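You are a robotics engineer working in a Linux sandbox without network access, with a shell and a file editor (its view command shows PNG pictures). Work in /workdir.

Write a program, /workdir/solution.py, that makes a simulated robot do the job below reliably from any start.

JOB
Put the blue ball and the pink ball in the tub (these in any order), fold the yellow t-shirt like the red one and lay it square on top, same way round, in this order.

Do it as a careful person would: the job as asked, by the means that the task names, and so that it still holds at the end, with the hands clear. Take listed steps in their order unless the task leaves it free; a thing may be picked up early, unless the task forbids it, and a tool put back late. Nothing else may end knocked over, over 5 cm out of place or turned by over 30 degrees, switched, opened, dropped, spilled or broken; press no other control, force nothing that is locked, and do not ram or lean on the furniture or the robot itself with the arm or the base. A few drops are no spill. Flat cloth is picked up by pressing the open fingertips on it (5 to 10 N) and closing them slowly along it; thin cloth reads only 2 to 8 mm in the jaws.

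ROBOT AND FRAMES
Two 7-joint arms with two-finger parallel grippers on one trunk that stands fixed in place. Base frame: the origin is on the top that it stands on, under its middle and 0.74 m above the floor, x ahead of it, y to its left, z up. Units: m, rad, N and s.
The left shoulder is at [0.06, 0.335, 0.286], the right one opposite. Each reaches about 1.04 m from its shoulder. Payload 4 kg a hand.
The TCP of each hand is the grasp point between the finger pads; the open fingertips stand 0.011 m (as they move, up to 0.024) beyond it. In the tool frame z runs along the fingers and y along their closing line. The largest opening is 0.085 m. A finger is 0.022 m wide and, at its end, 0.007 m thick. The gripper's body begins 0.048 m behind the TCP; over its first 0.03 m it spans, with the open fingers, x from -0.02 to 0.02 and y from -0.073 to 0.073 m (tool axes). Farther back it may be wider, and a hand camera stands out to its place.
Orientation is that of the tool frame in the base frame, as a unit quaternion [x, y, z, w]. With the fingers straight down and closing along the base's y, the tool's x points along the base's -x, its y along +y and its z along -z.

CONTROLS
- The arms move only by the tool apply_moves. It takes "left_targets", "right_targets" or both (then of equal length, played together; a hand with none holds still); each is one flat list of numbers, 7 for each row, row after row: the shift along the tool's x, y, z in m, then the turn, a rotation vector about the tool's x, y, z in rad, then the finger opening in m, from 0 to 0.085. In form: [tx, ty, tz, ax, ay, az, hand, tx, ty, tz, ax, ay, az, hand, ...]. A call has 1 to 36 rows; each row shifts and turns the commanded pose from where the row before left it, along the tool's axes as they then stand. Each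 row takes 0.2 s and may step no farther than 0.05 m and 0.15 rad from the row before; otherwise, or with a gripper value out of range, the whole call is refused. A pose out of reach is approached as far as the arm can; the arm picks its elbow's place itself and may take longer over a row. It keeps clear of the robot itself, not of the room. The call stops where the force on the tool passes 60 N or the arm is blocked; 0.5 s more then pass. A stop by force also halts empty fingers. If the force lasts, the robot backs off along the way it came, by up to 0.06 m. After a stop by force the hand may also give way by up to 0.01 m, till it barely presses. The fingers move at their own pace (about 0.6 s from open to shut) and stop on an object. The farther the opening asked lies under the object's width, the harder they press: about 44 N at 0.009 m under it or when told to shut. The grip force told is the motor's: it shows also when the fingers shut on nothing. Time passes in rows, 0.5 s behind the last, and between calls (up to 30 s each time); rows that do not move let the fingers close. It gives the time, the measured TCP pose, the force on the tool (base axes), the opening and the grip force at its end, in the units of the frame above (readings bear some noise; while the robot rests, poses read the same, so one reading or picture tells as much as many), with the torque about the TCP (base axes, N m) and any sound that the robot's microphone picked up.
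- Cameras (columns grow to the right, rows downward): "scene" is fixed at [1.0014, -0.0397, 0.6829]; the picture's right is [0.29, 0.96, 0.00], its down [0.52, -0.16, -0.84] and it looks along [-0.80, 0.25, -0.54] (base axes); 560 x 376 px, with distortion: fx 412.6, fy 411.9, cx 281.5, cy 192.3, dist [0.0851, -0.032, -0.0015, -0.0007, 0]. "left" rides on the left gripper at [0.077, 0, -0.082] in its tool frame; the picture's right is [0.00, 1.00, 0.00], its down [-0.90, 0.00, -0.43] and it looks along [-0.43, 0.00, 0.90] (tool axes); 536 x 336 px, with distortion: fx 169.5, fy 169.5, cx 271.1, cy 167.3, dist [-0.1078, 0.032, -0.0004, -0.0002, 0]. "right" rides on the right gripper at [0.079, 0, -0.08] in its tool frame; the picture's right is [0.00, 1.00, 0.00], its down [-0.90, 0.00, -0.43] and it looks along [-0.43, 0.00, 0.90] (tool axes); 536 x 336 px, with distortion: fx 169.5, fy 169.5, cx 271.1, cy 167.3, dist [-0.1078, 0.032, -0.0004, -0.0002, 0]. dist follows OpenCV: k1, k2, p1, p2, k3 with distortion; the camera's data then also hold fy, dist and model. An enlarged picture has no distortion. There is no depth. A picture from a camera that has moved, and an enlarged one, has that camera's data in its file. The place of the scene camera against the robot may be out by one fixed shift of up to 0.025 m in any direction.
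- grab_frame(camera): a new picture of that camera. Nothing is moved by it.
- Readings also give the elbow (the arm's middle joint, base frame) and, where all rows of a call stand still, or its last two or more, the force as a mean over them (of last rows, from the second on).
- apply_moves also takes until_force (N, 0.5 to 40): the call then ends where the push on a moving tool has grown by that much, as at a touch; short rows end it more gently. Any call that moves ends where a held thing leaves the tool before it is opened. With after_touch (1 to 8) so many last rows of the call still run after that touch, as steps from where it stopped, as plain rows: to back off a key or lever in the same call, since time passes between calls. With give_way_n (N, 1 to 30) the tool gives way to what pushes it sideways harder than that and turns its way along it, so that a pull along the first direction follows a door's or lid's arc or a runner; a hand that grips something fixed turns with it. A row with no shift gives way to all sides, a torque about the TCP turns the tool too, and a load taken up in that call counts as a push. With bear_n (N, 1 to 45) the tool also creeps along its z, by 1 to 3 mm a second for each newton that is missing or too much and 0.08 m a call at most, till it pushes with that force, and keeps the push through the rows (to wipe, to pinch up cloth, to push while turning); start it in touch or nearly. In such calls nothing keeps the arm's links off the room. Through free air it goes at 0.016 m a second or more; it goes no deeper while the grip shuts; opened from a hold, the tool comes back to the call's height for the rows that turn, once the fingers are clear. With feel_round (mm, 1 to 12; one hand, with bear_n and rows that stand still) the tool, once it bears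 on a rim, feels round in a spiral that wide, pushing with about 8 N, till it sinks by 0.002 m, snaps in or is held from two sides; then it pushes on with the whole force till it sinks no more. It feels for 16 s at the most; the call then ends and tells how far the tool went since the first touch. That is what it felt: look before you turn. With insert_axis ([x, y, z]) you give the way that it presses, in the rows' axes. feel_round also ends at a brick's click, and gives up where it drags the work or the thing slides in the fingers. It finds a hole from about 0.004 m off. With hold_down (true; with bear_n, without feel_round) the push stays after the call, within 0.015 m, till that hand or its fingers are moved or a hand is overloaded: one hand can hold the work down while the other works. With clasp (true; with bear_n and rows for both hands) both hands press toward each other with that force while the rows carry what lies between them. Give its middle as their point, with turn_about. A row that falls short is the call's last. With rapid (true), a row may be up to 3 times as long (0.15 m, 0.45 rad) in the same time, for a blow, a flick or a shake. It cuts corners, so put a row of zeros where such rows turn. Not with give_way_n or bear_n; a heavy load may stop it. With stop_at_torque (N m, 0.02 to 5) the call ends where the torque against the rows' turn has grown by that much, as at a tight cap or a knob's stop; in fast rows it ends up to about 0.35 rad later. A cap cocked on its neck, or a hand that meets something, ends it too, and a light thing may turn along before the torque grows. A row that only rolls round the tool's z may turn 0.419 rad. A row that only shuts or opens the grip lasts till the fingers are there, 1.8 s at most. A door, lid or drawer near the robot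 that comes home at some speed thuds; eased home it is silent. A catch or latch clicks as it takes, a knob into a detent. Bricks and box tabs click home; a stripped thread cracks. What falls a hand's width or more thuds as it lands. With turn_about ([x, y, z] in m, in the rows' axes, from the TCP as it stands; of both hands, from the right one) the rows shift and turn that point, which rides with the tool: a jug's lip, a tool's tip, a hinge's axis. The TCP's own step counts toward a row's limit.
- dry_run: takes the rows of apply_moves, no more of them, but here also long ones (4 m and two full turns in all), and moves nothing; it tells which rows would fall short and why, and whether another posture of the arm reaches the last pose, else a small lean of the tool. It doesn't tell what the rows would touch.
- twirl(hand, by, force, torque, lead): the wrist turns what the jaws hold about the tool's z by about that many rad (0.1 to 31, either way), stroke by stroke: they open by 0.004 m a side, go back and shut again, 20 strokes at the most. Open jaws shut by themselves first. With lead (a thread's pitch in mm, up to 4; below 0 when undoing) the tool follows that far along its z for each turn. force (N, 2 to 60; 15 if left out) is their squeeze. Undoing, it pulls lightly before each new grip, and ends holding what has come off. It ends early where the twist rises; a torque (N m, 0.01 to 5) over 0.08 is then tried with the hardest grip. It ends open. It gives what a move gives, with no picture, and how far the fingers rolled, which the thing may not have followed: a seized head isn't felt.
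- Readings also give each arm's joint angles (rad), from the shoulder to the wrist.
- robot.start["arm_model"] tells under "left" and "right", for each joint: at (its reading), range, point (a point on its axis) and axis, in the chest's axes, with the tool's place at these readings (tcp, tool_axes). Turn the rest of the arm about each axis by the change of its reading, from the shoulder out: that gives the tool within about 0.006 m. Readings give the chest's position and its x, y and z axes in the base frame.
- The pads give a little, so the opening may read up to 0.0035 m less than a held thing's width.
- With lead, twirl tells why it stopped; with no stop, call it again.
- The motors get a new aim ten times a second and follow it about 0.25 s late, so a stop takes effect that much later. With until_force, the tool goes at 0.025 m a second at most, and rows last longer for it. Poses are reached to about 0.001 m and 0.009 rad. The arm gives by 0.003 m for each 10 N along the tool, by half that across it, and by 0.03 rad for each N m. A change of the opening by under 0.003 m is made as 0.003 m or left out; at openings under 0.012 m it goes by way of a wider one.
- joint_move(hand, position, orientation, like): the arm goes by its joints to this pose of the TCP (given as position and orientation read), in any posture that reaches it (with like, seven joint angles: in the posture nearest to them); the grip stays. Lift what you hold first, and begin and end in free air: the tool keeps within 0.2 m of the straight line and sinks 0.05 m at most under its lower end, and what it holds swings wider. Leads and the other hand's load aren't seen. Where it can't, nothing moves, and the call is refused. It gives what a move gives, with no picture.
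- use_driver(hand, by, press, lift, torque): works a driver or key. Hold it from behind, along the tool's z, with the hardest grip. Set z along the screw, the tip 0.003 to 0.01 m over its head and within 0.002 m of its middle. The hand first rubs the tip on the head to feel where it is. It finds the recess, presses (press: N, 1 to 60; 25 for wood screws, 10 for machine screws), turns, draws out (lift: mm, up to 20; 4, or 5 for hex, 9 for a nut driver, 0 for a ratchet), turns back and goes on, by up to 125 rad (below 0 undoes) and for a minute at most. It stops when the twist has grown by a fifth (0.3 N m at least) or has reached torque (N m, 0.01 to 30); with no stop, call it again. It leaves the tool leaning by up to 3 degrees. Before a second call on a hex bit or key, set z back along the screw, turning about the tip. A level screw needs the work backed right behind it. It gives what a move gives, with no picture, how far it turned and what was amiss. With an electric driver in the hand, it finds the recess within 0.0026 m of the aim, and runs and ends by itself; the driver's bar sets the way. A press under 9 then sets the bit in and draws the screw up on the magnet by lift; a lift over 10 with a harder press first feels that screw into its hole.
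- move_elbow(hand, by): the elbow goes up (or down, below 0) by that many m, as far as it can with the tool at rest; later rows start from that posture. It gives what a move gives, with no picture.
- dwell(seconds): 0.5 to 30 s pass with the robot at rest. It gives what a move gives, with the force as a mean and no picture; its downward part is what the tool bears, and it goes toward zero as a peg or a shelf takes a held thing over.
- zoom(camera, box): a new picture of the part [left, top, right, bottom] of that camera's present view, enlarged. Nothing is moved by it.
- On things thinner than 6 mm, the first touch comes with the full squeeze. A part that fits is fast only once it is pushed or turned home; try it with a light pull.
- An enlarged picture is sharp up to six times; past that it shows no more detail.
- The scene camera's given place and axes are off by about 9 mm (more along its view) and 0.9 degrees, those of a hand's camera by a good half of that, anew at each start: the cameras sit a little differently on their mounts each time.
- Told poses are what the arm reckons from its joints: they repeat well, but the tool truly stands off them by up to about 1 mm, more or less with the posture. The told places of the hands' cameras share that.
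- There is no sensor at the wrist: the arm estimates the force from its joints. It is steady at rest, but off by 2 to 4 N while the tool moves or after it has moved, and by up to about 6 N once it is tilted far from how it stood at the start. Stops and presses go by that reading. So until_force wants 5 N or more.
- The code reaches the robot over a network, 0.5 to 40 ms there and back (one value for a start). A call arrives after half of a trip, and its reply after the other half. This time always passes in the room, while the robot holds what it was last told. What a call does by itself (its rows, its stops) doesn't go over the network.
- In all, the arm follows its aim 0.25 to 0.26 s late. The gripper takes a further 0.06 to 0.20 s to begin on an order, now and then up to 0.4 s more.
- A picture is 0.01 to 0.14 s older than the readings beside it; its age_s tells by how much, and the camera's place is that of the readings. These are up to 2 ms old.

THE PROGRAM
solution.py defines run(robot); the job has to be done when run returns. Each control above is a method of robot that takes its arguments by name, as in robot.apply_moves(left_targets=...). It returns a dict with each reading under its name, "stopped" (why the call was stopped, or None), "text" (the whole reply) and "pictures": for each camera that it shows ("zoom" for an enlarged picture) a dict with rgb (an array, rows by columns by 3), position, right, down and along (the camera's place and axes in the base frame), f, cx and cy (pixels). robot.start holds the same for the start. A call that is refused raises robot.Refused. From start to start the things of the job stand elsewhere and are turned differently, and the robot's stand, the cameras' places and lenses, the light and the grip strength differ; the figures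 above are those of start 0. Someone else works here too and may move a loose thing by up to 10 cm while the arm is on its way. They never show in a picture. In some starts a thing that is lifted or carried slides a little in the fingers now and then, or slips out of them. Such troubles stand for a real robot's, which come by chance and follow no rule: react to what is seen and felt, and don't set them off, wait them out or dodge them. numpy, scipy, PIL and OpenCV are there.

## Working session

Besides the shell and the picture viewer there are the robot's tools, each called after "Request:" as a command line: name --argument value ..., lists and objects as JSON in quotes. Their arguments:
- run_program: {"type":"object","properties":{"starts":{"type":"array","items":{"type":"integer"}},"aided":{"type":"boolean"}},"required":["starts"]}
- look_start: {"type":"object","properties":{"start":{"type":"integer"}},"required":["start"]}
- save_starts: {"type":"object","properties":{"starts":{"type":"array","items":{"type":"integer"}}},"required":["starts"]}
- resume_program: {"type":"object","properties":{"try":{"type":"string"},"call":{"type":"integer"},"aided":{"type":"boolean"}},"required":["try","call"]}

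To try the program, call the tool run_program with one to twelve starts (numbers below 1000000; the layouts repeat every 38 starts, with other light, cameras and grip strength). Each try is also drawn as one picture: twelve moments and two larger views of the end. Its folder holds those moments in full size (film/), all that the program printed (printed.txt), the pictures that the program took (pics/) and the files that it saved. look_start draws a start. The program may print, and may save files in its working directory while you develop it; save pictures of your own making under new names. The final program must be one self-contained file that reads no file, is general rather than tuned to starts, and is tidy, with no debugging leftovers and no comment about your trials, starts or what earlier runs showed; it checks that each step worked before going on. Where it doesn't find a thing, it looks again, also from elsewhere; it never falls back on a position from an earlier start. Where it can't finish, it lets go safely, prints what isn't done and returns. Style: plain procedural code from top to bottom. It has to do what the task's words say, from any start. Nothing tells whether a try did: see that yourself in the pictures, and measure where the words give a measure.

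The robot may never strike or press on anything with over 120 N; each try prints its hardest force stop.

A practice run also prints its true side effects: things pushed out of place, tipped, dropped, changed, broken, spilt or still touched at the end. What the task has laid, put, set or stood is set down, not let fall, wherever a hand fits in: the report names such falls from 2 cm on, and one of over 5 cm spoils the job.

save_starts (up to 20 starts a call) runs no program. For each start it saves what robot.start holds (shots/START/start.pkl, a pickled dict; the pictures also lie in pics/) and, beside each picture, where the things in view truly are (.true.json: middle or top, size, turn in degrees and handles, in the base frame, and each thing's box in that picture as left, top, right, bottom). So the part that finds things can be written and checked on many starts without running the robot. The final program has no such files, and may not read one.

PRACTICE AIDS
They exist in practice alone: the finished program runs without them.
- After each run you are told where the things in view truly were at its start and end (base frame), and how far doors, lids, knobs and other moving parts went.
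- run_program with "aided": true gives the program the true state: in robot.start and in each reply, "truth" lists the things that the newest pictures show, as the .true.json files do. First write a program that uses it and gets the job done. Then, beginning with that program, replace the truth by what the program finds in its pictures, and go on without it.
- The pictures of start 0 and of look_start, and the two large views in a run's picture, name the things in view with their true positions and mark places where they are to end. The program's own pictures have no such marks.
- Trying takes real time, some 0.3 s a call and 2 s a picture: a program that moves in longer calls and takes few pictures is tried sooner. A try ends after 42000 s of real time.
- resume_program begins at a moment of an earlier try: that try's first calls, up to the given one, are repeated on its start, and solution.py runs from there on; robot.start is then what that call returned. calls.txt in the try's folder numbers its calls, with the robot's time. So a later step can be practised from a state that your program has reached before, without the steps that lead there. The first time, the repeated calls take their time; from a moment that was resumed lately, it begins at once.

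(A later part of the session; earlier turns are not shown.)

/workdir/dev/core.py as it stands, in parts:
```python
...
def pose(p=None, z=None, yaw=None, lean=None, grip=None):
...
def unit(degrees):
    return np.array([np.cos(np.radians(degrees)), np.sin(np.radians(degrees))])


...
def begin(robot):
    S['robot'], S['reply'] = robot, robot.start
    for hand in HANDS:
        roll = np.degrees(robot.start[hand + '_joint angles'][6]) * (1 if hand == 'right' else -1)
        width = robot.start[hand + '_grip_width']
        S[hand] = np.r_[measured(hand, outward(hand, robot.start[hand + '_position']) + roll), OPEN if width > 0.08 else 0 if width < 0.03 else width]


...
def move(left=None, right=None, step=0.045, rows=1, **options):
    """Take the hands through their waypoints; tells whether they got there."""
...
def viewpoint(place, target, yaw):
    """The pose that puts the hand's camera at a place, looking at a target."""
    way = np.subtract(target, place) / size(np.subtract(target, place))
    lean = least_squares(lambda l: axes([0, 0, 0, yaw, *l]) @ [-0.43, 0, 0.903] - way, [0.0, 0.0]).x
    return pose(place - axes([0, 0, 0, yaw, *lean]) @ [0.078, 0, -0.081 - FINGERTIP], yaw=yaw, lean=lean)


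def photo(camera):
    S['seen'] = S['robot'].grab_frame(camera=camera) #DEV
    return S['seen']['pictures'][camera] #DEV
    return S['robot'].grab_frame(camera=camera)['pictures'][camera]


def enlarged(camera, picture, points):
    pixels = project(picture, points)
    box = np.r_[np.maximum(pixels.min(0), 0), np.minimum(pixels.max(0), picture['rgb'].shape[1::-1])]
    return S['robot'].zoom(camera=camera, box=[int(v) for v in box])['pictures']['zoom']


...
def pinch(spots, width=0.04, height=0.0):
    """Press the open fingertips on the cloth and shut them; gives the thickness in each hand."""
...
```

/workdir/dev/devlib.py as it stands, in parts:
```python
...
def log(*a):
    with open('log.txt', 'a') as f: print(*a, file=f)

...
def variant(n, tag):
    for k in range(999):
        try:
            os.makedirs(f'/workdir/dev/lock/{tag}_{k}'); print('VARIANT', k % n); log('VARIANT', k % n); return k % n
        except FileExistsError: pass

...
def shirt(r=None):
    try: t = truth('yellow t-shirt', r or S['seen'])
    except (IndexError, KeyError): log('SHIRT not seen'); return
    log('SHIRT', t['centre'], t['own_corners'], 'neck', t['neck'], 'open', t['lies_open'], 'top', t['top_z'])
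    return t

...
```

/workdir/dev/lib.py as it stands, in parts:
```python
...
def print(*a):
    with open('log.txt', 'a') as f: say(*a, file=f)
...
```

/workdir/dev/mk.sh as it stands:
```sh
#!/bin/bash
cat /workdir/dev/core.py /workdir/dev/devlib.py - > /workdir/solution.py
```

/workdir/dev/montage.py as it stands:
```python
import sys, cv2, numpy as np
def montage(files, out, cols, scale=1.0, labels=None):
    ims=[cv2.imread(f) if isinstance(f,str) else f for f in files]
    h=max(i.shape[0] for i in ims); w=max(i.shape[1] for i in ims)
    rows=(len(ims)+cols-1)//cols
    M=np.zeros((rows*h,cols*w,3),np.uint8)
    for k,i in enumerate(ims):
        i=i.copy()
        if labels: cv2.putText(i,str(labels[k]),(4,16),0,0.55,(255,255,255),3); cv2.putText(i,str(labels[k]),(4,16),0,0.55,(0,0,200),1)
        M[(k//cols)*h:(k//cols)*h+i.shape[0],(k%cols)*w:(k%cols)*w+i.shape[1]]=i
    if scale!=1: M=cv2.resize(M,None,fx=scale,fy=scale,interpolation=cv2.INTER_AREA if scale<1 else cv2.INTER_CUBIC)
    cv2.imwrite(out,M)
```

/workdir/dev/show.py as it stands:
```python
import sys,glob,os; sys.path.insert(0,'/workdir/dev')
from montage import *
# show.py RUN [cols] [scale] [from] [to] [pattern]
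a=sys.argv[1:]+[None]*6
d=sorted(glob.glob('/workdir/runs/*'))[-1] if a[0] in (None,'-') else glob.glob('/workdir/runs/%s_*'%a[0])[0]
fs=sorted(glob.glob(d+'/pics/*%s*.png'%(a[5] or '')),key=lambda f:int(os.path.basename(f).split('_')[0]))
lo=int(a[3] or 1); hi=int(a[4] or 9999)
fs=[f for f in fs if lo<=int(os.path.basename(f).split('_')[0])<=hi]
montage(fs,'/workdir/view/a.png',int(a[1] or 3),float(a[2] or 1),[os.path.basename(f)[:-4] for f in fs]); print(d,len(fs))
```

```bash
cd /workdir; cut -c1-150 $(ls -d runs/* | tail -1)/log.txt; python3 dev/show.py - 3 1.1 40 999 zoom
```

```text
[t=71.5 n=25 real -0s strain 0.000@9] 
     L [0.168, 0.135, 0.002] yaw -90 lean [-0.0, 10.0] err [0.0, -1.0, 2.0] w=0.0028 F=[-0.1, -0.7, 2.2] q7=21 elb [0.08, 0.03, -0.01]
     R [0.168, -0.218, 0.005] yaw 90 lean [-0.0, -25.0] err [-1.0, -0.0, 2.0] w=0.0032 F=[-2.2, 0.6, 10.3] q7=30 elb [-0.06, 0.03, -0.0]
{'left': 0.0028, 'right': 0.0032}
[t=77.9 n=27 real 55s strain 0.000@9] 
     L [0.143, 0.135, 0.1] yaw -90 lean [-1.0, 7.0] err [-0.0, -1.0, 1.0] w=0.0248 F=[0.0, -0.8, -0.9] q7=2 elb [0.07, 0.02, -0.01]
     R [0.143, -0.218, 0.1] yaw 90 lean [-3.0, -22.0] err [-0.0, -0.0, -0.0] w=0.0252 F=[0.1, -2.2, 1.8] q7=30 elb [-0.04, 0.02, -0.0]
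[t=81.7 n=16 real 2s strain 0.000@0] 
     L [0.3, 0.38, 0.25] yaw -20 lean [-0.0, 4.0] err [-0.0, 1.0, -0.0] w=0.0248 F=[0.0, -1.0, -0.1] q7=-26 elb [0.0, -0.01, -0.0]
     R [0.233, -0.02, 0.302] yaw 0 lean [11.0, 0.0] err [-0.0, 1.0, -1.0] w=0.0252 F=[-1.2, 0.2, 0.7] q7=-71 elb [-0.01, 0.0, -0.0]
SHIRT [0.269, -0.025, 0.007] [[0.386, -0.233, 0.002], [0.175, -0.238, 0.002], [0.228, 0.074, 0.001], [0.434, 0.044, 0.001]] neck [0.256, 0.172, 0.002]
[t=86.7 n=22 real 13s strain 0.000@0] 
     L [0.352, 0.135, 0.0] yaw -90 lean [0.0, -0.0] err [1.0, -2.0, 2.0] w=0.0035 F=[-1.3, -0.5, 3.8] q7=-28 elb [0.04, 0.05, -0.01]
     R [0.352, -0.218, 0.001] yaw -90 lean [0.0, -5.0] err [0.0, -1.0, 2.0] w=0.0046 F=[-1.3, 2.2, 8.9] q7=-71 elb [-0.05, 0.1, -0.02]
{'left': 0.0035, 'right': 0.0046}
[t=94.0 n=28 real 54s strain 0.000@0] 
     L [0.377, 0.135, 0.1] yaw -90 lean [-32.0, 0.0] err [-0.0, -0.0, 1.0] w=0.0203 F=[-1.1, 0.4, -1.0] q7=-55 elb [0.04, 0.1, -0.02]
     R [0.377, -0.218, 0.1] yaw -90 lean [-32.0, 0.0] err [-0.0, -1.0, 0.0] w=0.0203 F=[-0.9, 1.4, 0.9] q7=-75 elb [-0.02, 0.13, -0.03]
[t=98.2 n=18 real 3s strain 0.000@0] 
     L [0.3, 0.38, 0.25] yaw -20 lean [-18.0, 0.0] err [-1.0, 0.0, 0.0] w=0.0203 F=[0.4, -2.0, 0.3] q7=-26 elb [-0.0, 0.01, -0.0]
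     R [0.213, -0.02, 0.302] yaw 0 lean [11.0, 0.0] err [-0.0, -0.0, 0.0] w=0.0203 F=[-0.1, 0.1, 2.4] q7=-75 elb [-0.0, 0.0, -0.0]
SHIRT [0.254, -0.023, 0.009] [[0.327, -0.237, 0.004], [0.188, -0.241, 0.004], [0.229, 0.073, 0.001], [0.261, 0.068, 0.001]] neck [0.264, 0.173, 0.011]
[t=100.5 n=8 real 2s strain 0.000@0] 
     R [0.3, -0.35, 0.25] yaw 0 lean [7.0, 0.0] err [-1.0, -0.0, -1.0] w=0.0203 F=[-0.9, 1.8, 0.2] q7=-38 elb [0.05, -0.21, -0.05]
[t=105.1 n=16 real 16s strain 0.000@0] 
     L [0.26, -0.035, 0.0] yaw 0 lean [0.0, 0.0] err [1.0, -1.0, 3.0] w=0.0053 F=[-0.2, -0.2, 4.4] q7=80 elb [0.05, 0.03, -0.0]
{'left': 0.0053}
[t=111.2 n=27 real 52s strain 0.000@0] 
     L [0.27, 0.5, 0.32] yaw 90 lean [0.0, 0.0] err [-2.0, 1.0, -0.0] w=0.0038 F=[0.3, -1.5, -0.4] q7=55 elb [-0.02, 0.02, -0.0]
SHIRT [0.264, 0.501, 0.203] [[0.287, 0.592, 0.115], [0.334, 0.458, 0.09], [0.267, 0.496, 0.081], [0.258, 0.549, 0.12]] neck [0.216, 0.504, 0.134] open
[t=119.1 n=34 real 67s strain 0.000@0] 
     L [0.274, 0.577, 0.2] yaw 101 lean [-34.0, -7.0] err [-1.0, -1.0, 0.0] w=0.0301 F=[-1.7, -0.4, -0.7] q7=50 elb [0.06, -0.08, -0.02]
[t=123.2 n=18 real 4s strain 0.000@0] 
     L [0.122, 0.543, 0.282] yaw 11 lean [11.0, 5.0] err [-1.0, 1.0, -1.0] w=0.0301 F=[0.0, -1.7, -0.7] q7=-39 elb [-0.21, 0.07, -0.04]
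SHIRT [0.109, 0.544, 0.061] [[0.009, 0.624, 0.042], [0.086, 0.5, 0.043], [0.006, 0.518, 0.019], [0.006, 0.598, 0.051]] neck [0.03, 0.525, 0.07] open 0
/workdir/runs/014_start25 5
```

View /workdir/view/a.png

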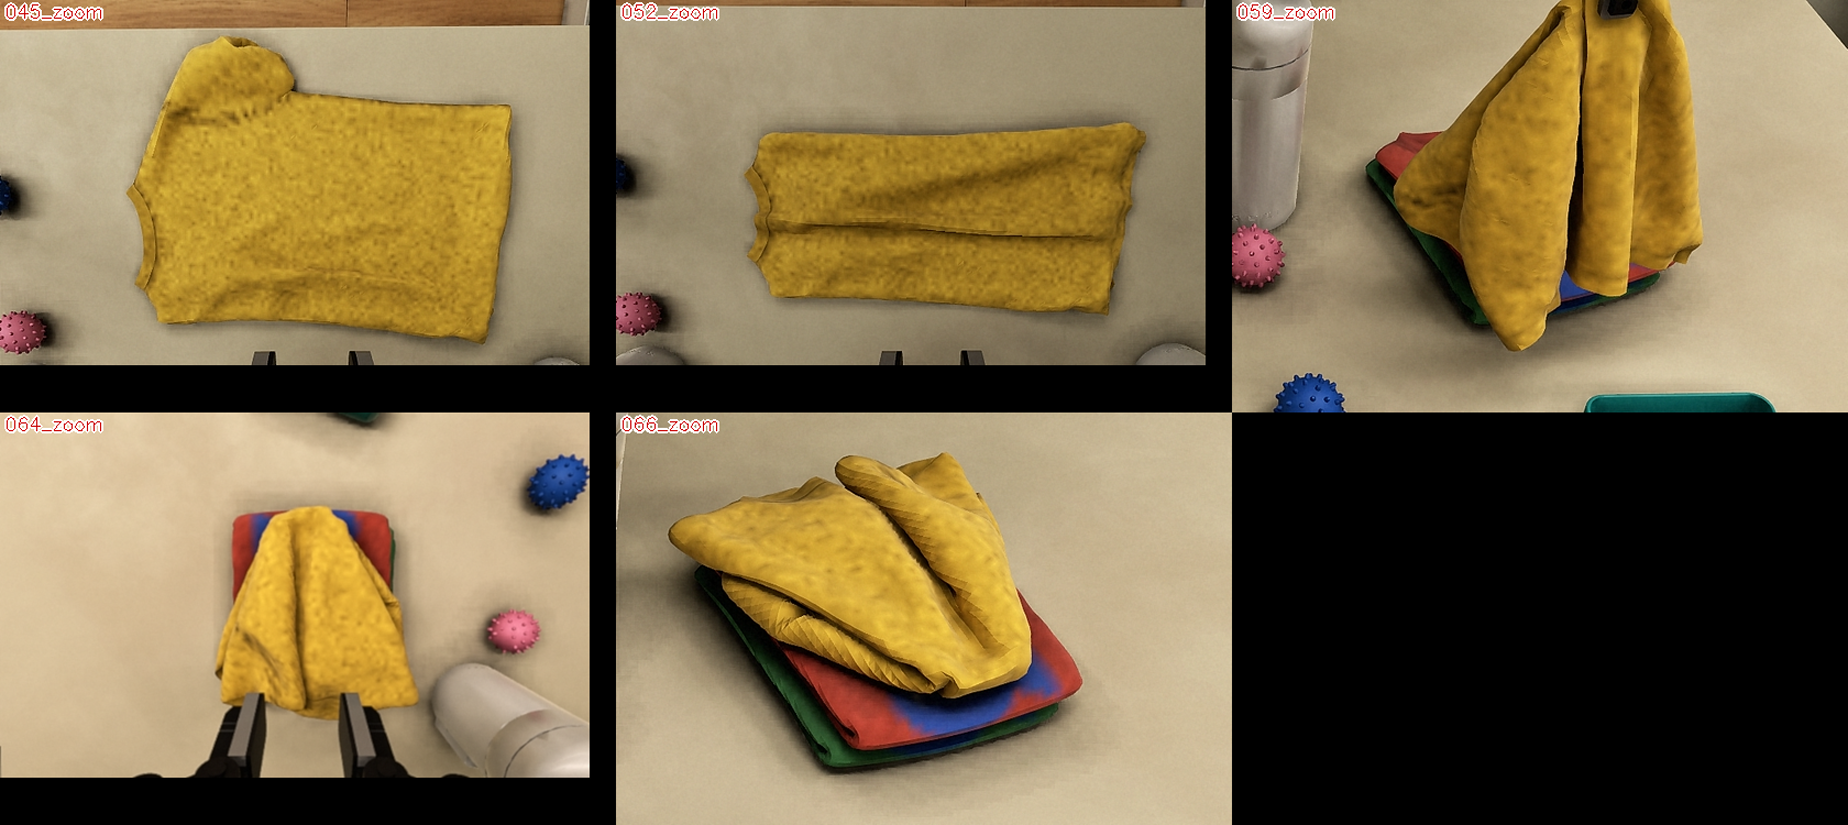

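```bash
cd /workdir; python3 - <<'EOF'
import json,glob,numpy as np,cv2,pickle
T={}
for k in range(38):
    t={}
    for f in glob.glob(f'shots/{k}/pics/*.true.json'):
        j=json.load(open(f)); j=j if isinstance(j,list) else j.get('things',j)
        for e in j:
            if 'centre' in e: t[e['name']]=e
    T[k]=t
print(T[0]['folded red t-shirt'])
pickle.dump(T,open('dev/T.pkl','wb'))
edge={k:0.47 for k in range(38)}; edge.update({k:0.415 for k in (0,23,24,26,27,30,37)}); edge.update({k:0.37 for k in (5,7,21)}); edge.update({2:0.32,10:0.32})
ims=[]
for k in range(38):
    im=np.full((230,230,3),255,np.uint8); P=lambda p:(int((p[1]-0.05)*280),int((p[0]+0.2)*280))
    cv2.circle(im,P((0.06,0.335)),13,(90,90,90),-1); cv2.line(im,P((edge[k],0)),P((edge[k],1)),(0,0,0))
    s=''
    for n,c in (('folded green t-shirt',(0,160,0)),('folded red t-shirt',(0,0,255)),('tub',(160,160,0))):
        if n in T[k]:
            e=T[k][n]; a=np.radians(e.get('turn_deg',e.get('yaw_deg',e.get('turn',0)))); R=np.array([[np.cos(a),-np.sin(a)],[np.sin(a),np.cos(a)]]); h=np.array(e['size'][:2])/2
            cv2.polylines(im,[np.array([P(e['centre'][:2]+R@(h*q)) for q in ((1,1),(1,-1),(-1,-1),(-1,1))])],True,c,2)
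    for n,c in (('blue ball',(255,0,0)),('pink ball',(255,0,255))):
        if n in T[k]: cv2.circle(im,P(T[k][n]['centre']),7,c,-1)
    cv2.putText(im,str(k),(3,18),0,0.6,(0,0,0),2); cv2.rectangle(im,(0,0),(229,229),(200,200,200)); ims.append(im)
ims+= [ims[0]*0]*2
cv2.imwrite('view/a.png',np.vstack([np.hstack(ims[i:i+8]) for i in range(0,40,8)]))
EOF
```

```text
{'name': 'folded red t-shirt', 'centre': [0.133, 0.515, 0.031], 'size': [0.189, 0.229, 0.021], 'yaw': 104.0, 'tilt': 0, 'foot_top_z': [0.021, 0.042], 'box': [247, -50, 372, 43]}
```

View /workdir/view/a.png

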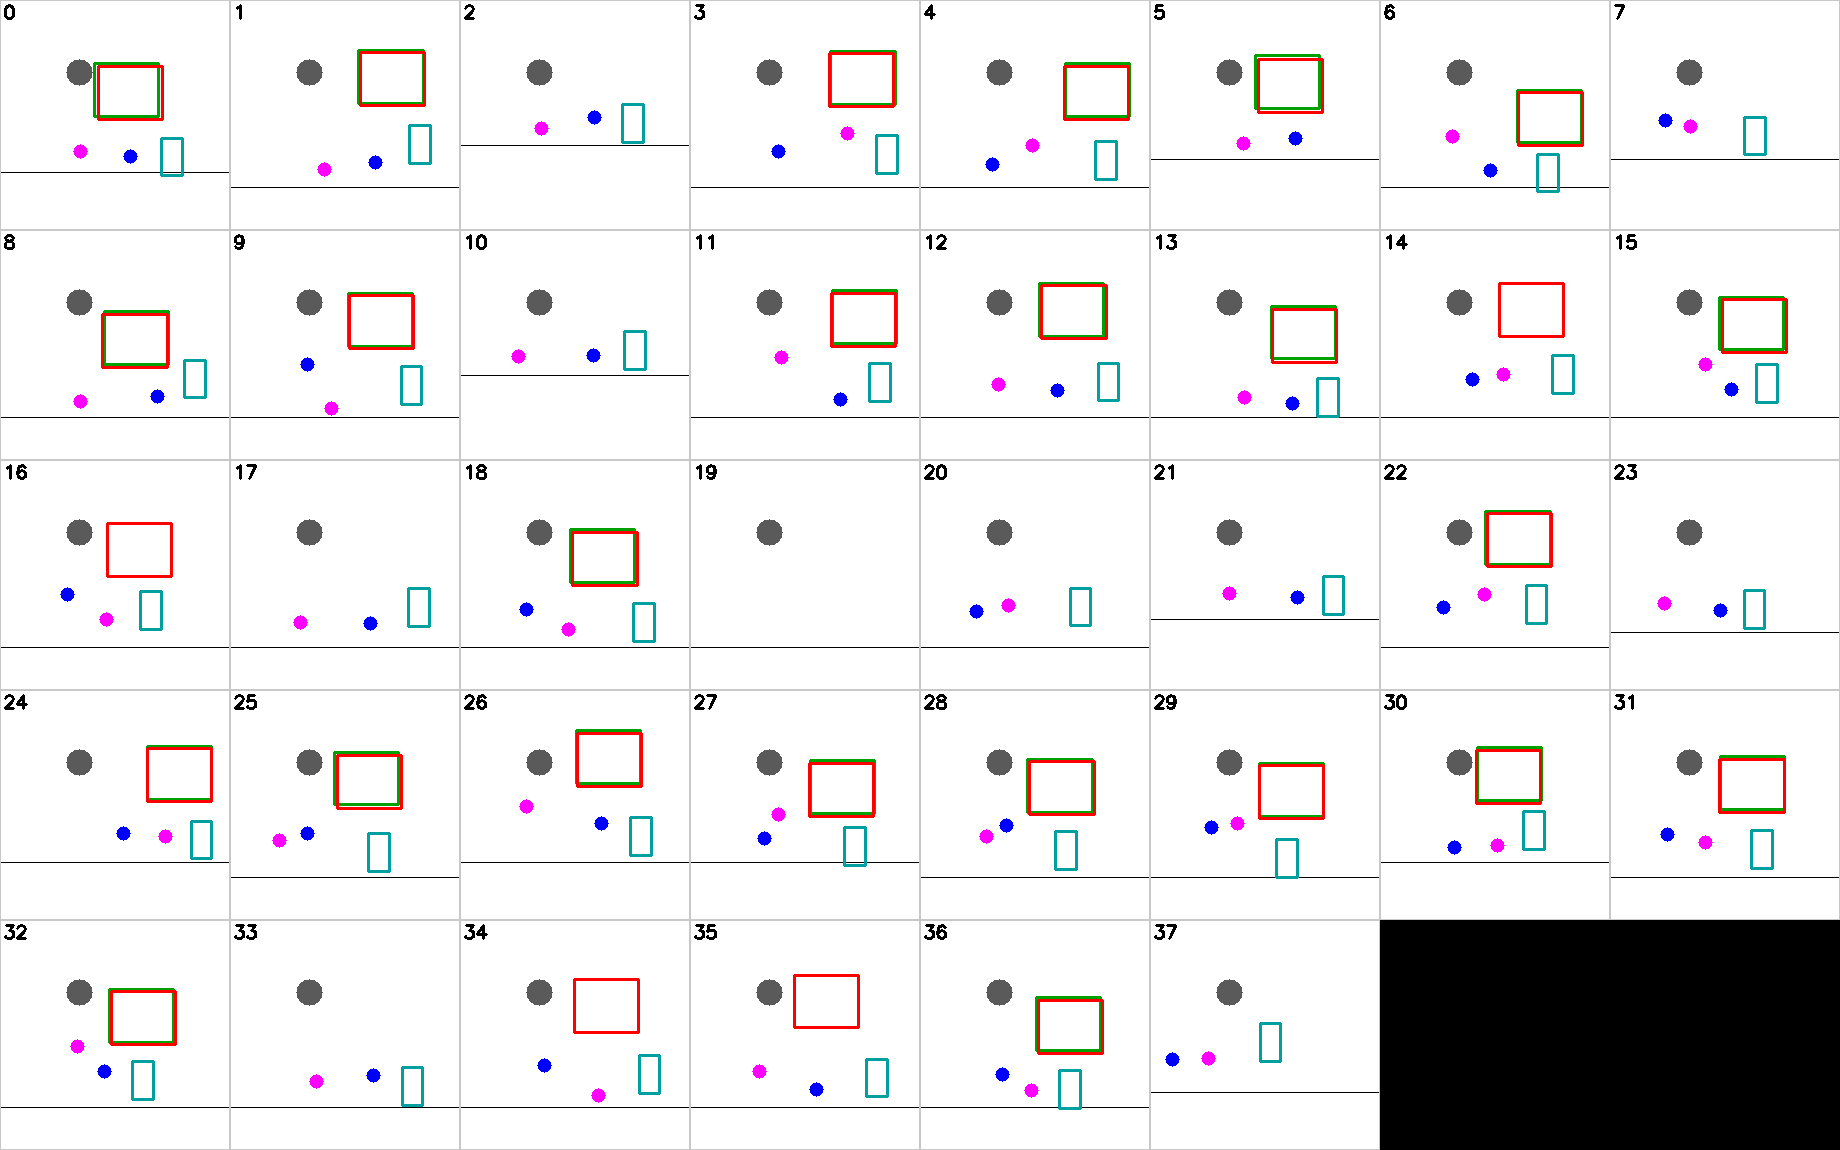

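```bash
cd /workdir; sed -n 24,40p runs/014_start25/calls.txt; python3 dev/top.py 014 zoom 40 0.005; python3 -c "
import cv2; im=cv2.imread('/workdir/view/a.png'); cv2.imwrite('/workdir/view/a.png',im[:550,:1200])"
```

```text
24 65.7 s grab_frame
25 65.8 s zoom
26 71.5 s apply_moves
27 77.9 s apply_moves
28 81.7 s apply_moves
29 81.7 s grab_frame
30 81.7 s zoom
31 86.7 s apply_moves
32 94.0 s apply_moves
33 98.2 s apply_moves
34 98.2 s grab_frame
35 98.2 s zoom
36 100.5 s apply_moves
37 105.1 s apply_moves
38 111.2 s apply_moves
39 111.2 s grab_frame
40 111.2 s zoom
```

View /workdir/view/a.png

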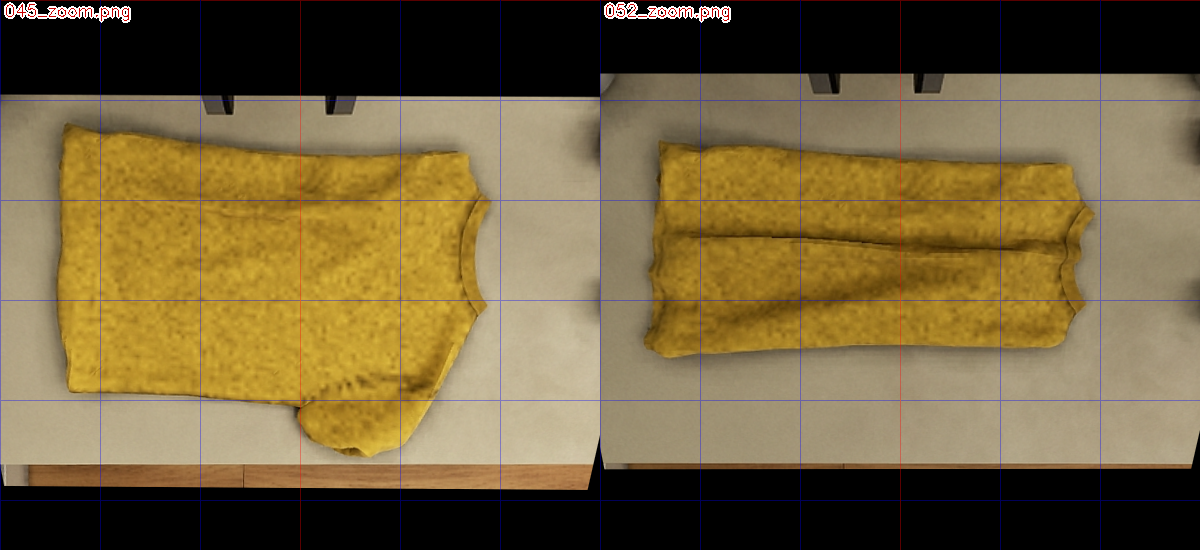

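```bash
cd /workdir; cat > /tmp/body.py <<'EOF'
def tuck(spots, inward, lean=None):
    log(pinch(spots, 0.04))
    inward = np.array(inward); ways = {}
    for h in spots:
        a = np.array(spots[h][0])
        ways[h] = [pose(a + inward * u, z) for u, z in [(0.03, 0.06), (0.08, 0.125), (0.125, 0.14), (0.125, 0.14), (0.09, 0.10), (0.05, 0.055), (0.025, 0.025)]]
        if lean is None:
            ways[h] += [pose(a + inward * 0.012, 0.012), pose(grip=0.025), pose(), pose(a - inward * 0.015, 0.028), pose(z=0.1)]
        else:
            l = inward * lean
            ways[h] += [pose(a + inward * 0.012, 0.012, lean=l), pose(grip=0.02, lean=l), pose(lean=l), pose(a - inward * 0.02, 0.03, lean=l), pose(z=0.1)]
    move(**ways, step=0.03, rows=[1, 1, 1, 2, 1, 1, 1, 2, 1, 1, 2, 1])

def look(c):
    move(left=pose([0.3, 0.38, 0.25], yaw=-70), right=viewpoint([c[0], c[1], 0.42], [c[0] - 0.11, c[1], 0], 0))
    p = photo('right'); shirt()
    enlarged('right', p, [[c[0] + 0.2, c[1] + 0.25, 0], [c[0] - 0.2, c[1] - 0.27, 0]])

def run(robot):
    begin(robot)
    tuck({'left': ([0.168, 0.135], -90), 'right': ([0.168, -0.218], 90)}, [1, 0])
    look([0.29, -0.02])
    tuck({'left': ([0.346, 0.135], -90), 'right': ([0.346, -0.218], -90)}, [-1, 0])
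    look([0.27, -0.02])
    move(right=pose([0.36, -0.12, 0.2]))
    log(pinch({'left': ([0.183, -0.035], -180), 'right': ([0.331, -0.035], 0)}, 0.05))
    way = [(0.0, 0.11), (0.09, 0.20), (0.13, 0.225), (0.13, 0.225), (0.07, 0.15), (0.0, 0.07), (-0.04, 0.035), (-0.07, 0.022)]
    ways = {h: [pose([x, y, z]) for y, z in way] + [pose(grip=0.035), pose(), pose([x, -0.10, 0.04]), pose(z=0.1)] for h, x in (('left', 0.181), ('right', 0.333))}
    move(**ways, step=0.03, rows=[1, 1, 1, 2, 1, 1, 1, 2, 1, 1, 2, 1])
    look([0.27, 0.0])
    enlarged('scene', photo('scene'), [[0.15, -0.15, 0.1], [0.35, 0.2, 0.0]])
EOF
bash dev/mk.sh < /tmp/body.py; python3 dev/fake.py 25 | tail -22
```

```text
[t=31.6 n=26 real 0s strain 0.000@17] 
     L [0.361, 0.135, 0.1] yaw -90 lean [0.0, 0.0]
     R [0.361, -0.218, 0.1] yaw -90 lean [-1.0, -1.0]
[t=35.3 n=16 real 0s strain 0.000@0] 
     L [0.3, 0.38, 0.25] yaw -70 lean [0.0, 0.0]
     R [0.213, -0.02, 0.302] yaw 0 lean [11.0, 0.0]
SHIRT not seen
[t=36.8 n=5 real 0s strain 0.000@0] 
     R [0.36, -0.12, 0.2] yaw 0 lean [9.0, 0.0]
[t=42.9 n=28 real 0s strain 0.000@0] 
     L [0.183, -0.035, 0.0] yaw -180 lean [-0.0, -0.0]
     R [0.331, -0.035, 0.0] yaw 0 lean [0.0, 0.0]
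{'left': 0.004, 'right': 0.004}
[t=49.6 n=31 real 0s strain 0.000@0] 
     L [0.181, -0.1, 0.1] yaw -180 lean [-0.0, -0.0]
     R [0.333, -0.1, 0.1] yaw 0 lean [0.0, 0.0]
[t=54.9 n=24 real 0s strain 0.001@30] 
     L [0.3, 0.38, 0.25] yaw -70 lean [0.0, -0.0]
     R [0.213, 0.0, 0.302] yaw 0 lean [11.0, 0.0]
SHIRT not seen

cpu 1.4958014488220215
```

Request:
resume_program --try "runs/012_start25" --call 25 --aided true

```text
start 25: the program ran to its end; ended at 121 s after 18 calls; force stops 0; side effects: none; picture: runs/015_start25/film.png
truly, at the start (base frame, m): blue ball middle [0.311, 0.327, 0.024], turned 6.0 degrees; tub top [0.38, 0.583, 0.004], turned 82.0 degrees; pink ball middle [0.336, 0.225, 0.024], turned -5.0 degrees; yellow t-shirt middle [0.276, -0.096, 0.029], its own corners (two of the hem, then the upper outer ends) [[0.345, -0.065, 0.002], [0.314, -0.058, 0.001], [0.224, -0.13, 0.001], [0.357, -0.026, 0.002]], the middle of its top edge [0.344, -0.114, 0.036], 22% lying open; tub middle [0.38, 0.583, 0.015], turned 82.0 degrees; folded red t-shirt middle [0.127, 0.548, 0.031], turned 101.0 degrees; folded green t-shirt middle [0.116, 0.536, 0.01], turned 99.0 degrees
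truly, at the end (base frame, m): blue ball middle [0.311, 0.327, 0.024], turned 6.0 degrees; tub top [0.38, 0.583, 0.004], turned 82.0 degrees; pink ball middle [0.155, 0.318, 0.024], turned 172.0 degrees; yellow t-shirt middle [0.255, 0.002, 0.016], its own corners (two of the hem, then the upper outer ends) [[0.353, 0.086, 0.003], [0.162, 0.056, 0.002], [0.241, 0.036, 0.015], [0.267, 0.03, 0.005]], the middle of its top edge [0.257, 0.117, 0.002], 30% lying open; folded red t-shirt middle [0.127, 0.548, 0.031], turned 101.0 degrees; tub middle [0.38, 0.583, 0.015], turned 82.0 degrees; folded green t-shirt middle [0.116, 0.536, 0.01], turned 99.0 degrees
```

```bash
cd /workdir; cut -c1-150 $(ls -d runs/* | tail -1)/log.txt | grep -v "^     "; python3 dev/show.py - 2 1.2 40 999 zoom
```

```text
[t=71.5 n=25 real -0s strain 0.000@9] 
{'left': 0.0028, 'right': 0.0032}
[t=77.4 n=26 real 50s strain 0.000@0] 
[t=81.2 n=16 real 3s strain 0.000@0] 
SHIRT [0.274, -0.023, 0.007] [[0.399, -0.229, 0.002], [0.144, -0.216, 0.003], [0.26, 0.08, 0.001], [0.437, 0.05, 0.001]] neck [0.254, 0.172, 0.002] op
[t=86.2 n=22 real 14s strain 0.000@0] 
{'left': 0.0032, 'right': 0.0046}
[t=93.9 n=26 real 111s strain 0.000@17] 
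[t=97.7 n=16 real 3s strain 0.000@0] 
SHIRT [0.255, -0.022, 0.01] [[0.33, -0.239, 0.002], [0.151, -0.218, 0.003], [0.264, 0.077, 0.001], [0.275, 0.076, 0.009]] neck [0.26, 0.172, 0.002] op
[t=100.0 n=5 real 2s strain 0.000@0] 
[t=107.0 n=28 real 24s strain 0.000@0] 
{'left': 0.0059, 'right': 0.0059}
[t=115.1 n=31 real 79s strain 0.000@0] 
[t=120.6 n=24 real 4s strain 0.001@30] 
SHIRT [0.255, 0.002, 0.016] [[0.353, 0.086, 0.003], [0.162, 0.056, 0.002], [0.241, 0.036, 0.015], [0.267, 0.03, 0.005]] neck [0.257, 0.117, 0.002] ope
/workdir/runs/015_start25 4
```

View /workdir/view/a.png

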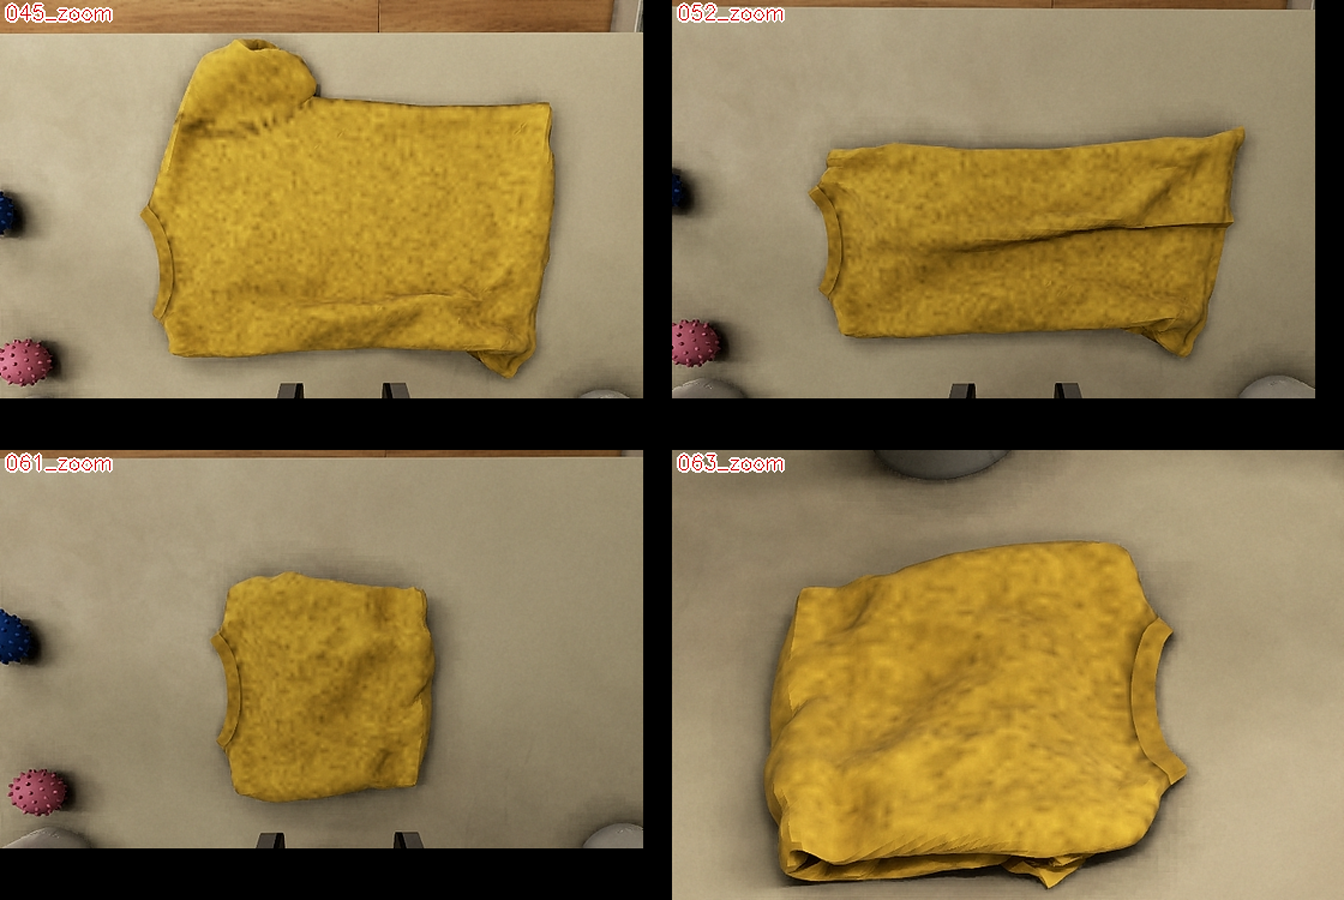

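```bash
cd /workdir; tail -2 runs/015_start25/calls.txt; python3 dev/top.py 015 zoom 60 0.015; python3 -c "
import cv2; im=cv2.imread('/workdir/view/a.png'); cv2.imwrite('/workdir/view/a.png',im[:550,:600])"
cat > /tmp/body.py <<'EOF'
def run(robot):
    begin(robot)
    v = variant(2, 'b')
    c, ax = np.array([0.127, 0.548]), unit(11); b = unit(101)
    move(right=pose([0.3, -0.35, 0.25]), left=pose([0.3, 0.1, 0.25], yaw=0))
    if v == 0:
        log(pinch({'left': ([0.257, -0.075], 0)}, 0.06))
        end, way, n, yaw = c + ax * 0.097, ax, 0.205, 101
        lift = [pose([0.257, -0.04, 0.1]), pose([0.257, 0.06, 0.22]), pose([0.27, 0.15, 0.31])]
    else:
        log(pinch({'left': ([0.182, -0.07], -40)}, 0.06))
        end, way, n, yaw = c + ax * 0.093 - b * 0.075, (ax * 0.093 - b * 0.075) / 0.1195, 0.255, 61
        lift = [pose([0.21, -0.04, 0.12]), pose([0.29, 0.06, 0.26]), pose([0.32, 0.15, 0.35])]
    move(left=lift + [pose([0.33, 0.3, n + 0.11], yaw=yaw / 2), pose([0.27, 0.55, n + 0.11], yaw=yaw - 10)], step=0.035)
    enlarged('scene', photo('scene'), [[0.3, 0.35, 0.38], [0.3, 0.75, 0.05]]); shirt()
    l = -way * 35
    move(left=[pose(end - way * (n + 0.01), n + 0.075, yaw=yaw), pose(), pose(end - way * (n - 0.02), n + 0.03), pose(end - way * n / 2, n / 2 + 0.05), pose(end - way * 0.035, 0.08, lean=l), pose(end, 0.06, lean=l),
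               pose(grip=0.035, lean=l), pose(lean=l), pose(end + way * 0.04, 0.09, lean=l), pose(z=0.2)], step=0.03, rows=[1, 3, 1, 1, 1, 2, 1, 1, 2, 1])
    move(left=viewpoint([c[0] + 0.03, c[1], 0.42], [c[0] - 0.09, c[1], 0], 11))
    enlarged('left', photo('left'), [[c[0] + 0.16, c[1] + 0.2, 0.04], [c[0] - 0.16, c[1] - 0.2, 0.04]]); shirt()
    enlarged('scene', photo('scene'), [[c[0], c[1] - 0.2, 0.15], [c[0] + 0.1, c[1] + 0.2, 0.0]])
EOF
bash dev/mk.sh < /tmp/body.py; python3 dev/fake.py 25 0 | grep strain;  python3 dev/fake.py 25 1 | grep strain
```

```text
42 120.6 s grab_frame
43 120.6 s zoom
[t=6.5 n=30 real -0s strain 0.000@16] 
[t=9.4 n=12 real 0s strain 0.000@16] 
[t=16.1 n=31 real 0s strain 0.000@16] 
[t=23.0 n=32 real 0s strain 0.000@16] 
[t=27.1 n=18 real 0s strain 0.000@16] 
[t=6.5 n=30 real -0s strain 0.000@16] 
[t=9.4 n=12 real 0s strain 0.000@16] 
[t=16.7 n=34 real 0s strain 0.000@16] 
[t=24.4 n=36 real 0s strain 0.000@16] 
[t=27.3 n=12 real 0s strain 0.000@16] 
```

View /workdir/view/a.png

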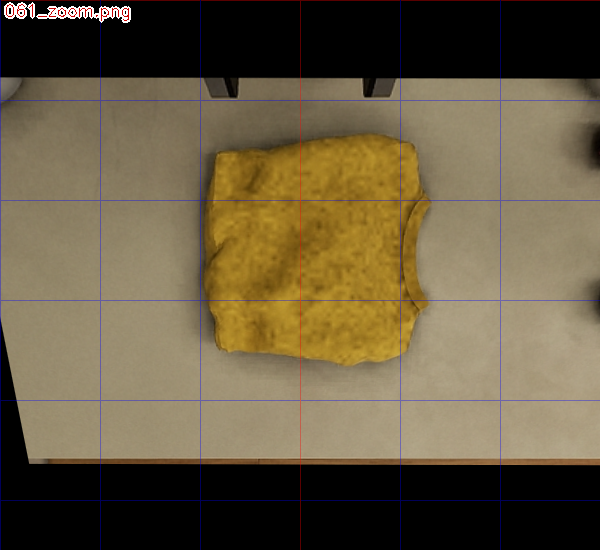

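```bash
cd /workdir; sed -i 's/\[0.182, -0.07\]/[0.168, -0.072]/; s/\[0.257, -0.075\]/[0.252, -0.075]/' /tmp/body.py; bash dev/mk.sh < /tmp/body.py
```

```text
(no output)
```

Request:
resume_program --try "runs/015_start25" --call 43 --aided true

```text
start 25: the program ran to its end; ended at 148 s after 11 calls; force stops 0; side effects: none; picture: runs/016_start25/film.png
truly, at the start (base frame, m): blue ball middle [0.311, 0.327, 0.024], turned 6.0 degrees; tub top [0.38, 0.583, 0.004], turned 82.0 degrees; pink ball middle [0.336, 0.225, 0.024], turned -5.0 degrees; yellow t-shirt middle [0.276, -0.096, 0.029], its own corners (two of the hem, then the upper outer ends) [[0.345, -0.065, 0.002], [0.314, -0.058, 0.001], [0.224, -0.13, 0.001], [0.357, -0.026, 0.002]], the middle of its top edge [0.344, -0.114, 0.036], 22% lying open; tub middle [0.38, 0.583, 0.015], turned 82.0 degrees; folded red t-shirt middle [0.127, 0.548, 0.031], turned 101.0 degrees; folded green t-shirt middle [0.116, 0.536, 0.01], turned 99.0 degrees
truly, at the end (base frame, m): blue ball middle [0.311, 0.327, 0.024], turned 6.0 degrees; tub top [0.38, 0.583, 0.004], turned 82.0 degrees; pink ball middle [0.155, 0.318, 0.024], turned 172.0 degrees; yellow t-shirt middle [0.145, 0.549, 0.063], its own corners (two of the hem, then the upper outer ends) [[0.02, 0.583, 0.043], [0.091, 0.462, 0.043], [0.106, 0.541, 0.056], [0.085, 0.553, 0.048]], the middle of its top edge [0.073, 0.536, 0.043], 25% lying open; folded red t-shirt middle [0.127, 0.548, 0.031], turned 101.0 degrees; folded green t-shirt middle [0.116, 0.536, 0.01], turned 99.0 degrees; tub middle [0.38, 0.583, 0.015], turned 82.0 degrees
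VARIANT 0
```

Request:
resume_program --try "runs/015_start25" --call 43 --aided true

```text
start 25: the program ran to its end; ended at 140 s after 11 calls; force stops 0; side effects: ld tee is still touched; picture: runs/017_start25/film.png
truly, at the start (base frame, m): blue ball middle [0.311, 0.327, 0.024], turned 6.0 degrees; tub top [0.38, 0.583, 0.004], turned 82.0 degrees; pink ball middle [0.336, 0.225, 0.024], turned -5.0 degrees; yellow t-shirt middle [0.276, -0.096, 0.029], its own corners (two of the hem, then the upper outer ends) [[0.345, -0.065, 0.002], [0.314, -0.058, 0.001], [0.224, -0.13, 0.001], [0.357, -0.026, 0.002]], the middle of its top edge [0.344, -0.114, 0.036], 22% lying open; tub middle [0.38, 0.583, 0.015], turned 82.0 degrees; folded red t-shirt middle [0.127, 0.548, 0.031], turned 101.0 degrees; folded green t-shirt middle [0.116, 0.536, 0.01], turned 99.0 degrees
truly, at the end (base frame, m): blue ball middle [0.311, 0.327, 0.024], turned 6.0 degrees; tub top [0.38, 0.583, 0.004], turned 82.0 degrees; pink ball middle [0.155, 0.318, 0.024], turned 172.0 degrees; yellow t-shirt middle [0.098, 0.607, 0.208], its own corners (two of the hem, then the upper outer ends) [[0.147, 0.589, 0.047], [0.067, 0.559, 0.151], [0.084, 0.596, 0.198], [0.102, 0.67, 0.036]], the middle of its top edge [0.021, 0.579, 0.163], 13% lying open; folded red t-shirt middle [0.127, 0.548, 0.031], turned 101.0 degrees; folded green t-shirt middle [0.116, 0.536, 0.01], turned 99.0 degrees
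VARIANT 1
```

```bash
cd /workdir; for d in $(ls -d runs/* | tail -2); do cut -c1-150 $d/log.txt | grep -v "^     "; done; cat > dev/last.py <<'EOF'
import sys,glob,os; sys.path.insert(0,'/workdir/dev')
from montage import *
# last.py NRUNS NPICS scale pattern : the last pictures of the last runs, one row each
a=sys.argv[1:]+[None]*4; n=int(a[1]); ims=[]; L=[]
for d in sorted(glob.glob('/workdir/runs/*'))[-int(a[0]):]:
    fs=sorted(glob.glob(d+'/pics/*%s*.png'%(a[3] or 'zoom')),key=lambda f:int(os.path.basename(f).split('_')[0]))[-n:]
    ims+=fs+[np.zeros((10,10,3),np.uint8)]*(n-len(fs)); L+=[d.split('/')[-1]+' '+f.split('/')[-1][:3] for f in fs]+['']*(n-len(fs))
montage(ims,'/workdir/view/a.png',n,float(a[2] or 1),L)
EOF
python3 dev/last.py 2 3 1
```

```text
VARIANT 0
[t=124.0 n=9 real -0s strain 0.000@0] 
[t=127.6 n=12 real 16s strain 0.000@0] 
{'left': 0.0077}
[t=135.0 n=31 real 58s strain 0.000@0] 
SHIRT [0.267, 0.543, 0.233] [[0.274, 0.596, 0.099], [0.264, 0.478, 0.142], [0.302, 0.537, 0.196], [0.293, 0.544, 0.181]] neck [0.276, 0.544, 0.144] op
[t=143.5 n=32 real 65s strain 0.000@0] 
[t=147.7 n=18 real 3s strain 0.000@0] 
SHIRT [0.145, 0.549, 0.063] [[0.02, 0.583, 0.043], [0.091, 0.462, 0.043], [0.106, 0.541, 0.056], [0.085, 0.553, 0.048]] neck [0.073, 0.536, 0.043] ope
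VARIANT 1
[t=124.0 n=9 real -0s strain 0.000@0] 
[t=127.6 n=12 real 22s strain 0.000@0] 
{'left': 0.0084}
[t=135.0 n=34 real 78s strain 0.000@0] 
SHIRT [0.277, 0.569, 0.237] [[0.325, 0.553, 0.076], [0.253, 0.511, 0.182], [0.265, 0.555, 0.227], [0.269, 0.637, 0.065]] neck [0.207, 0.531, 0.192] op
[t=138.4 n=36 real 32s strain 0.000@0] stopped in row 9 (left hand): the arm was blocked (upper arm on something outside); the commanded pose is now t
    ['the left upper arm leant on something, up to 74 N', 'hardest press of base, trunk or arm so far: 73 N', 'stops so far: 1', 'stopped in row 9 (le
   SHORT
[t=139.5 n=8 real 10s strain 0.000@0] stopped in row 4 (left hand): the arm was blocked (upper arm on something outside); the commanded pose is now th
    ['the left upper arm leant on something, up to 67 N', 'hardest press of base, trunk or arm so far: 73 N', 'stops so far: 2', 'stopped in row 4 (le
   SHORT
SHIRT [0.1, 0.605, 0.208] [[0.152, 0.584, 0.048], [0.068, 0.556, 0.151], [0.085, 0.595, 0.197], [0.109, 0.665, 0.035]] neck [0.022, 0.576, 0.163] open
```

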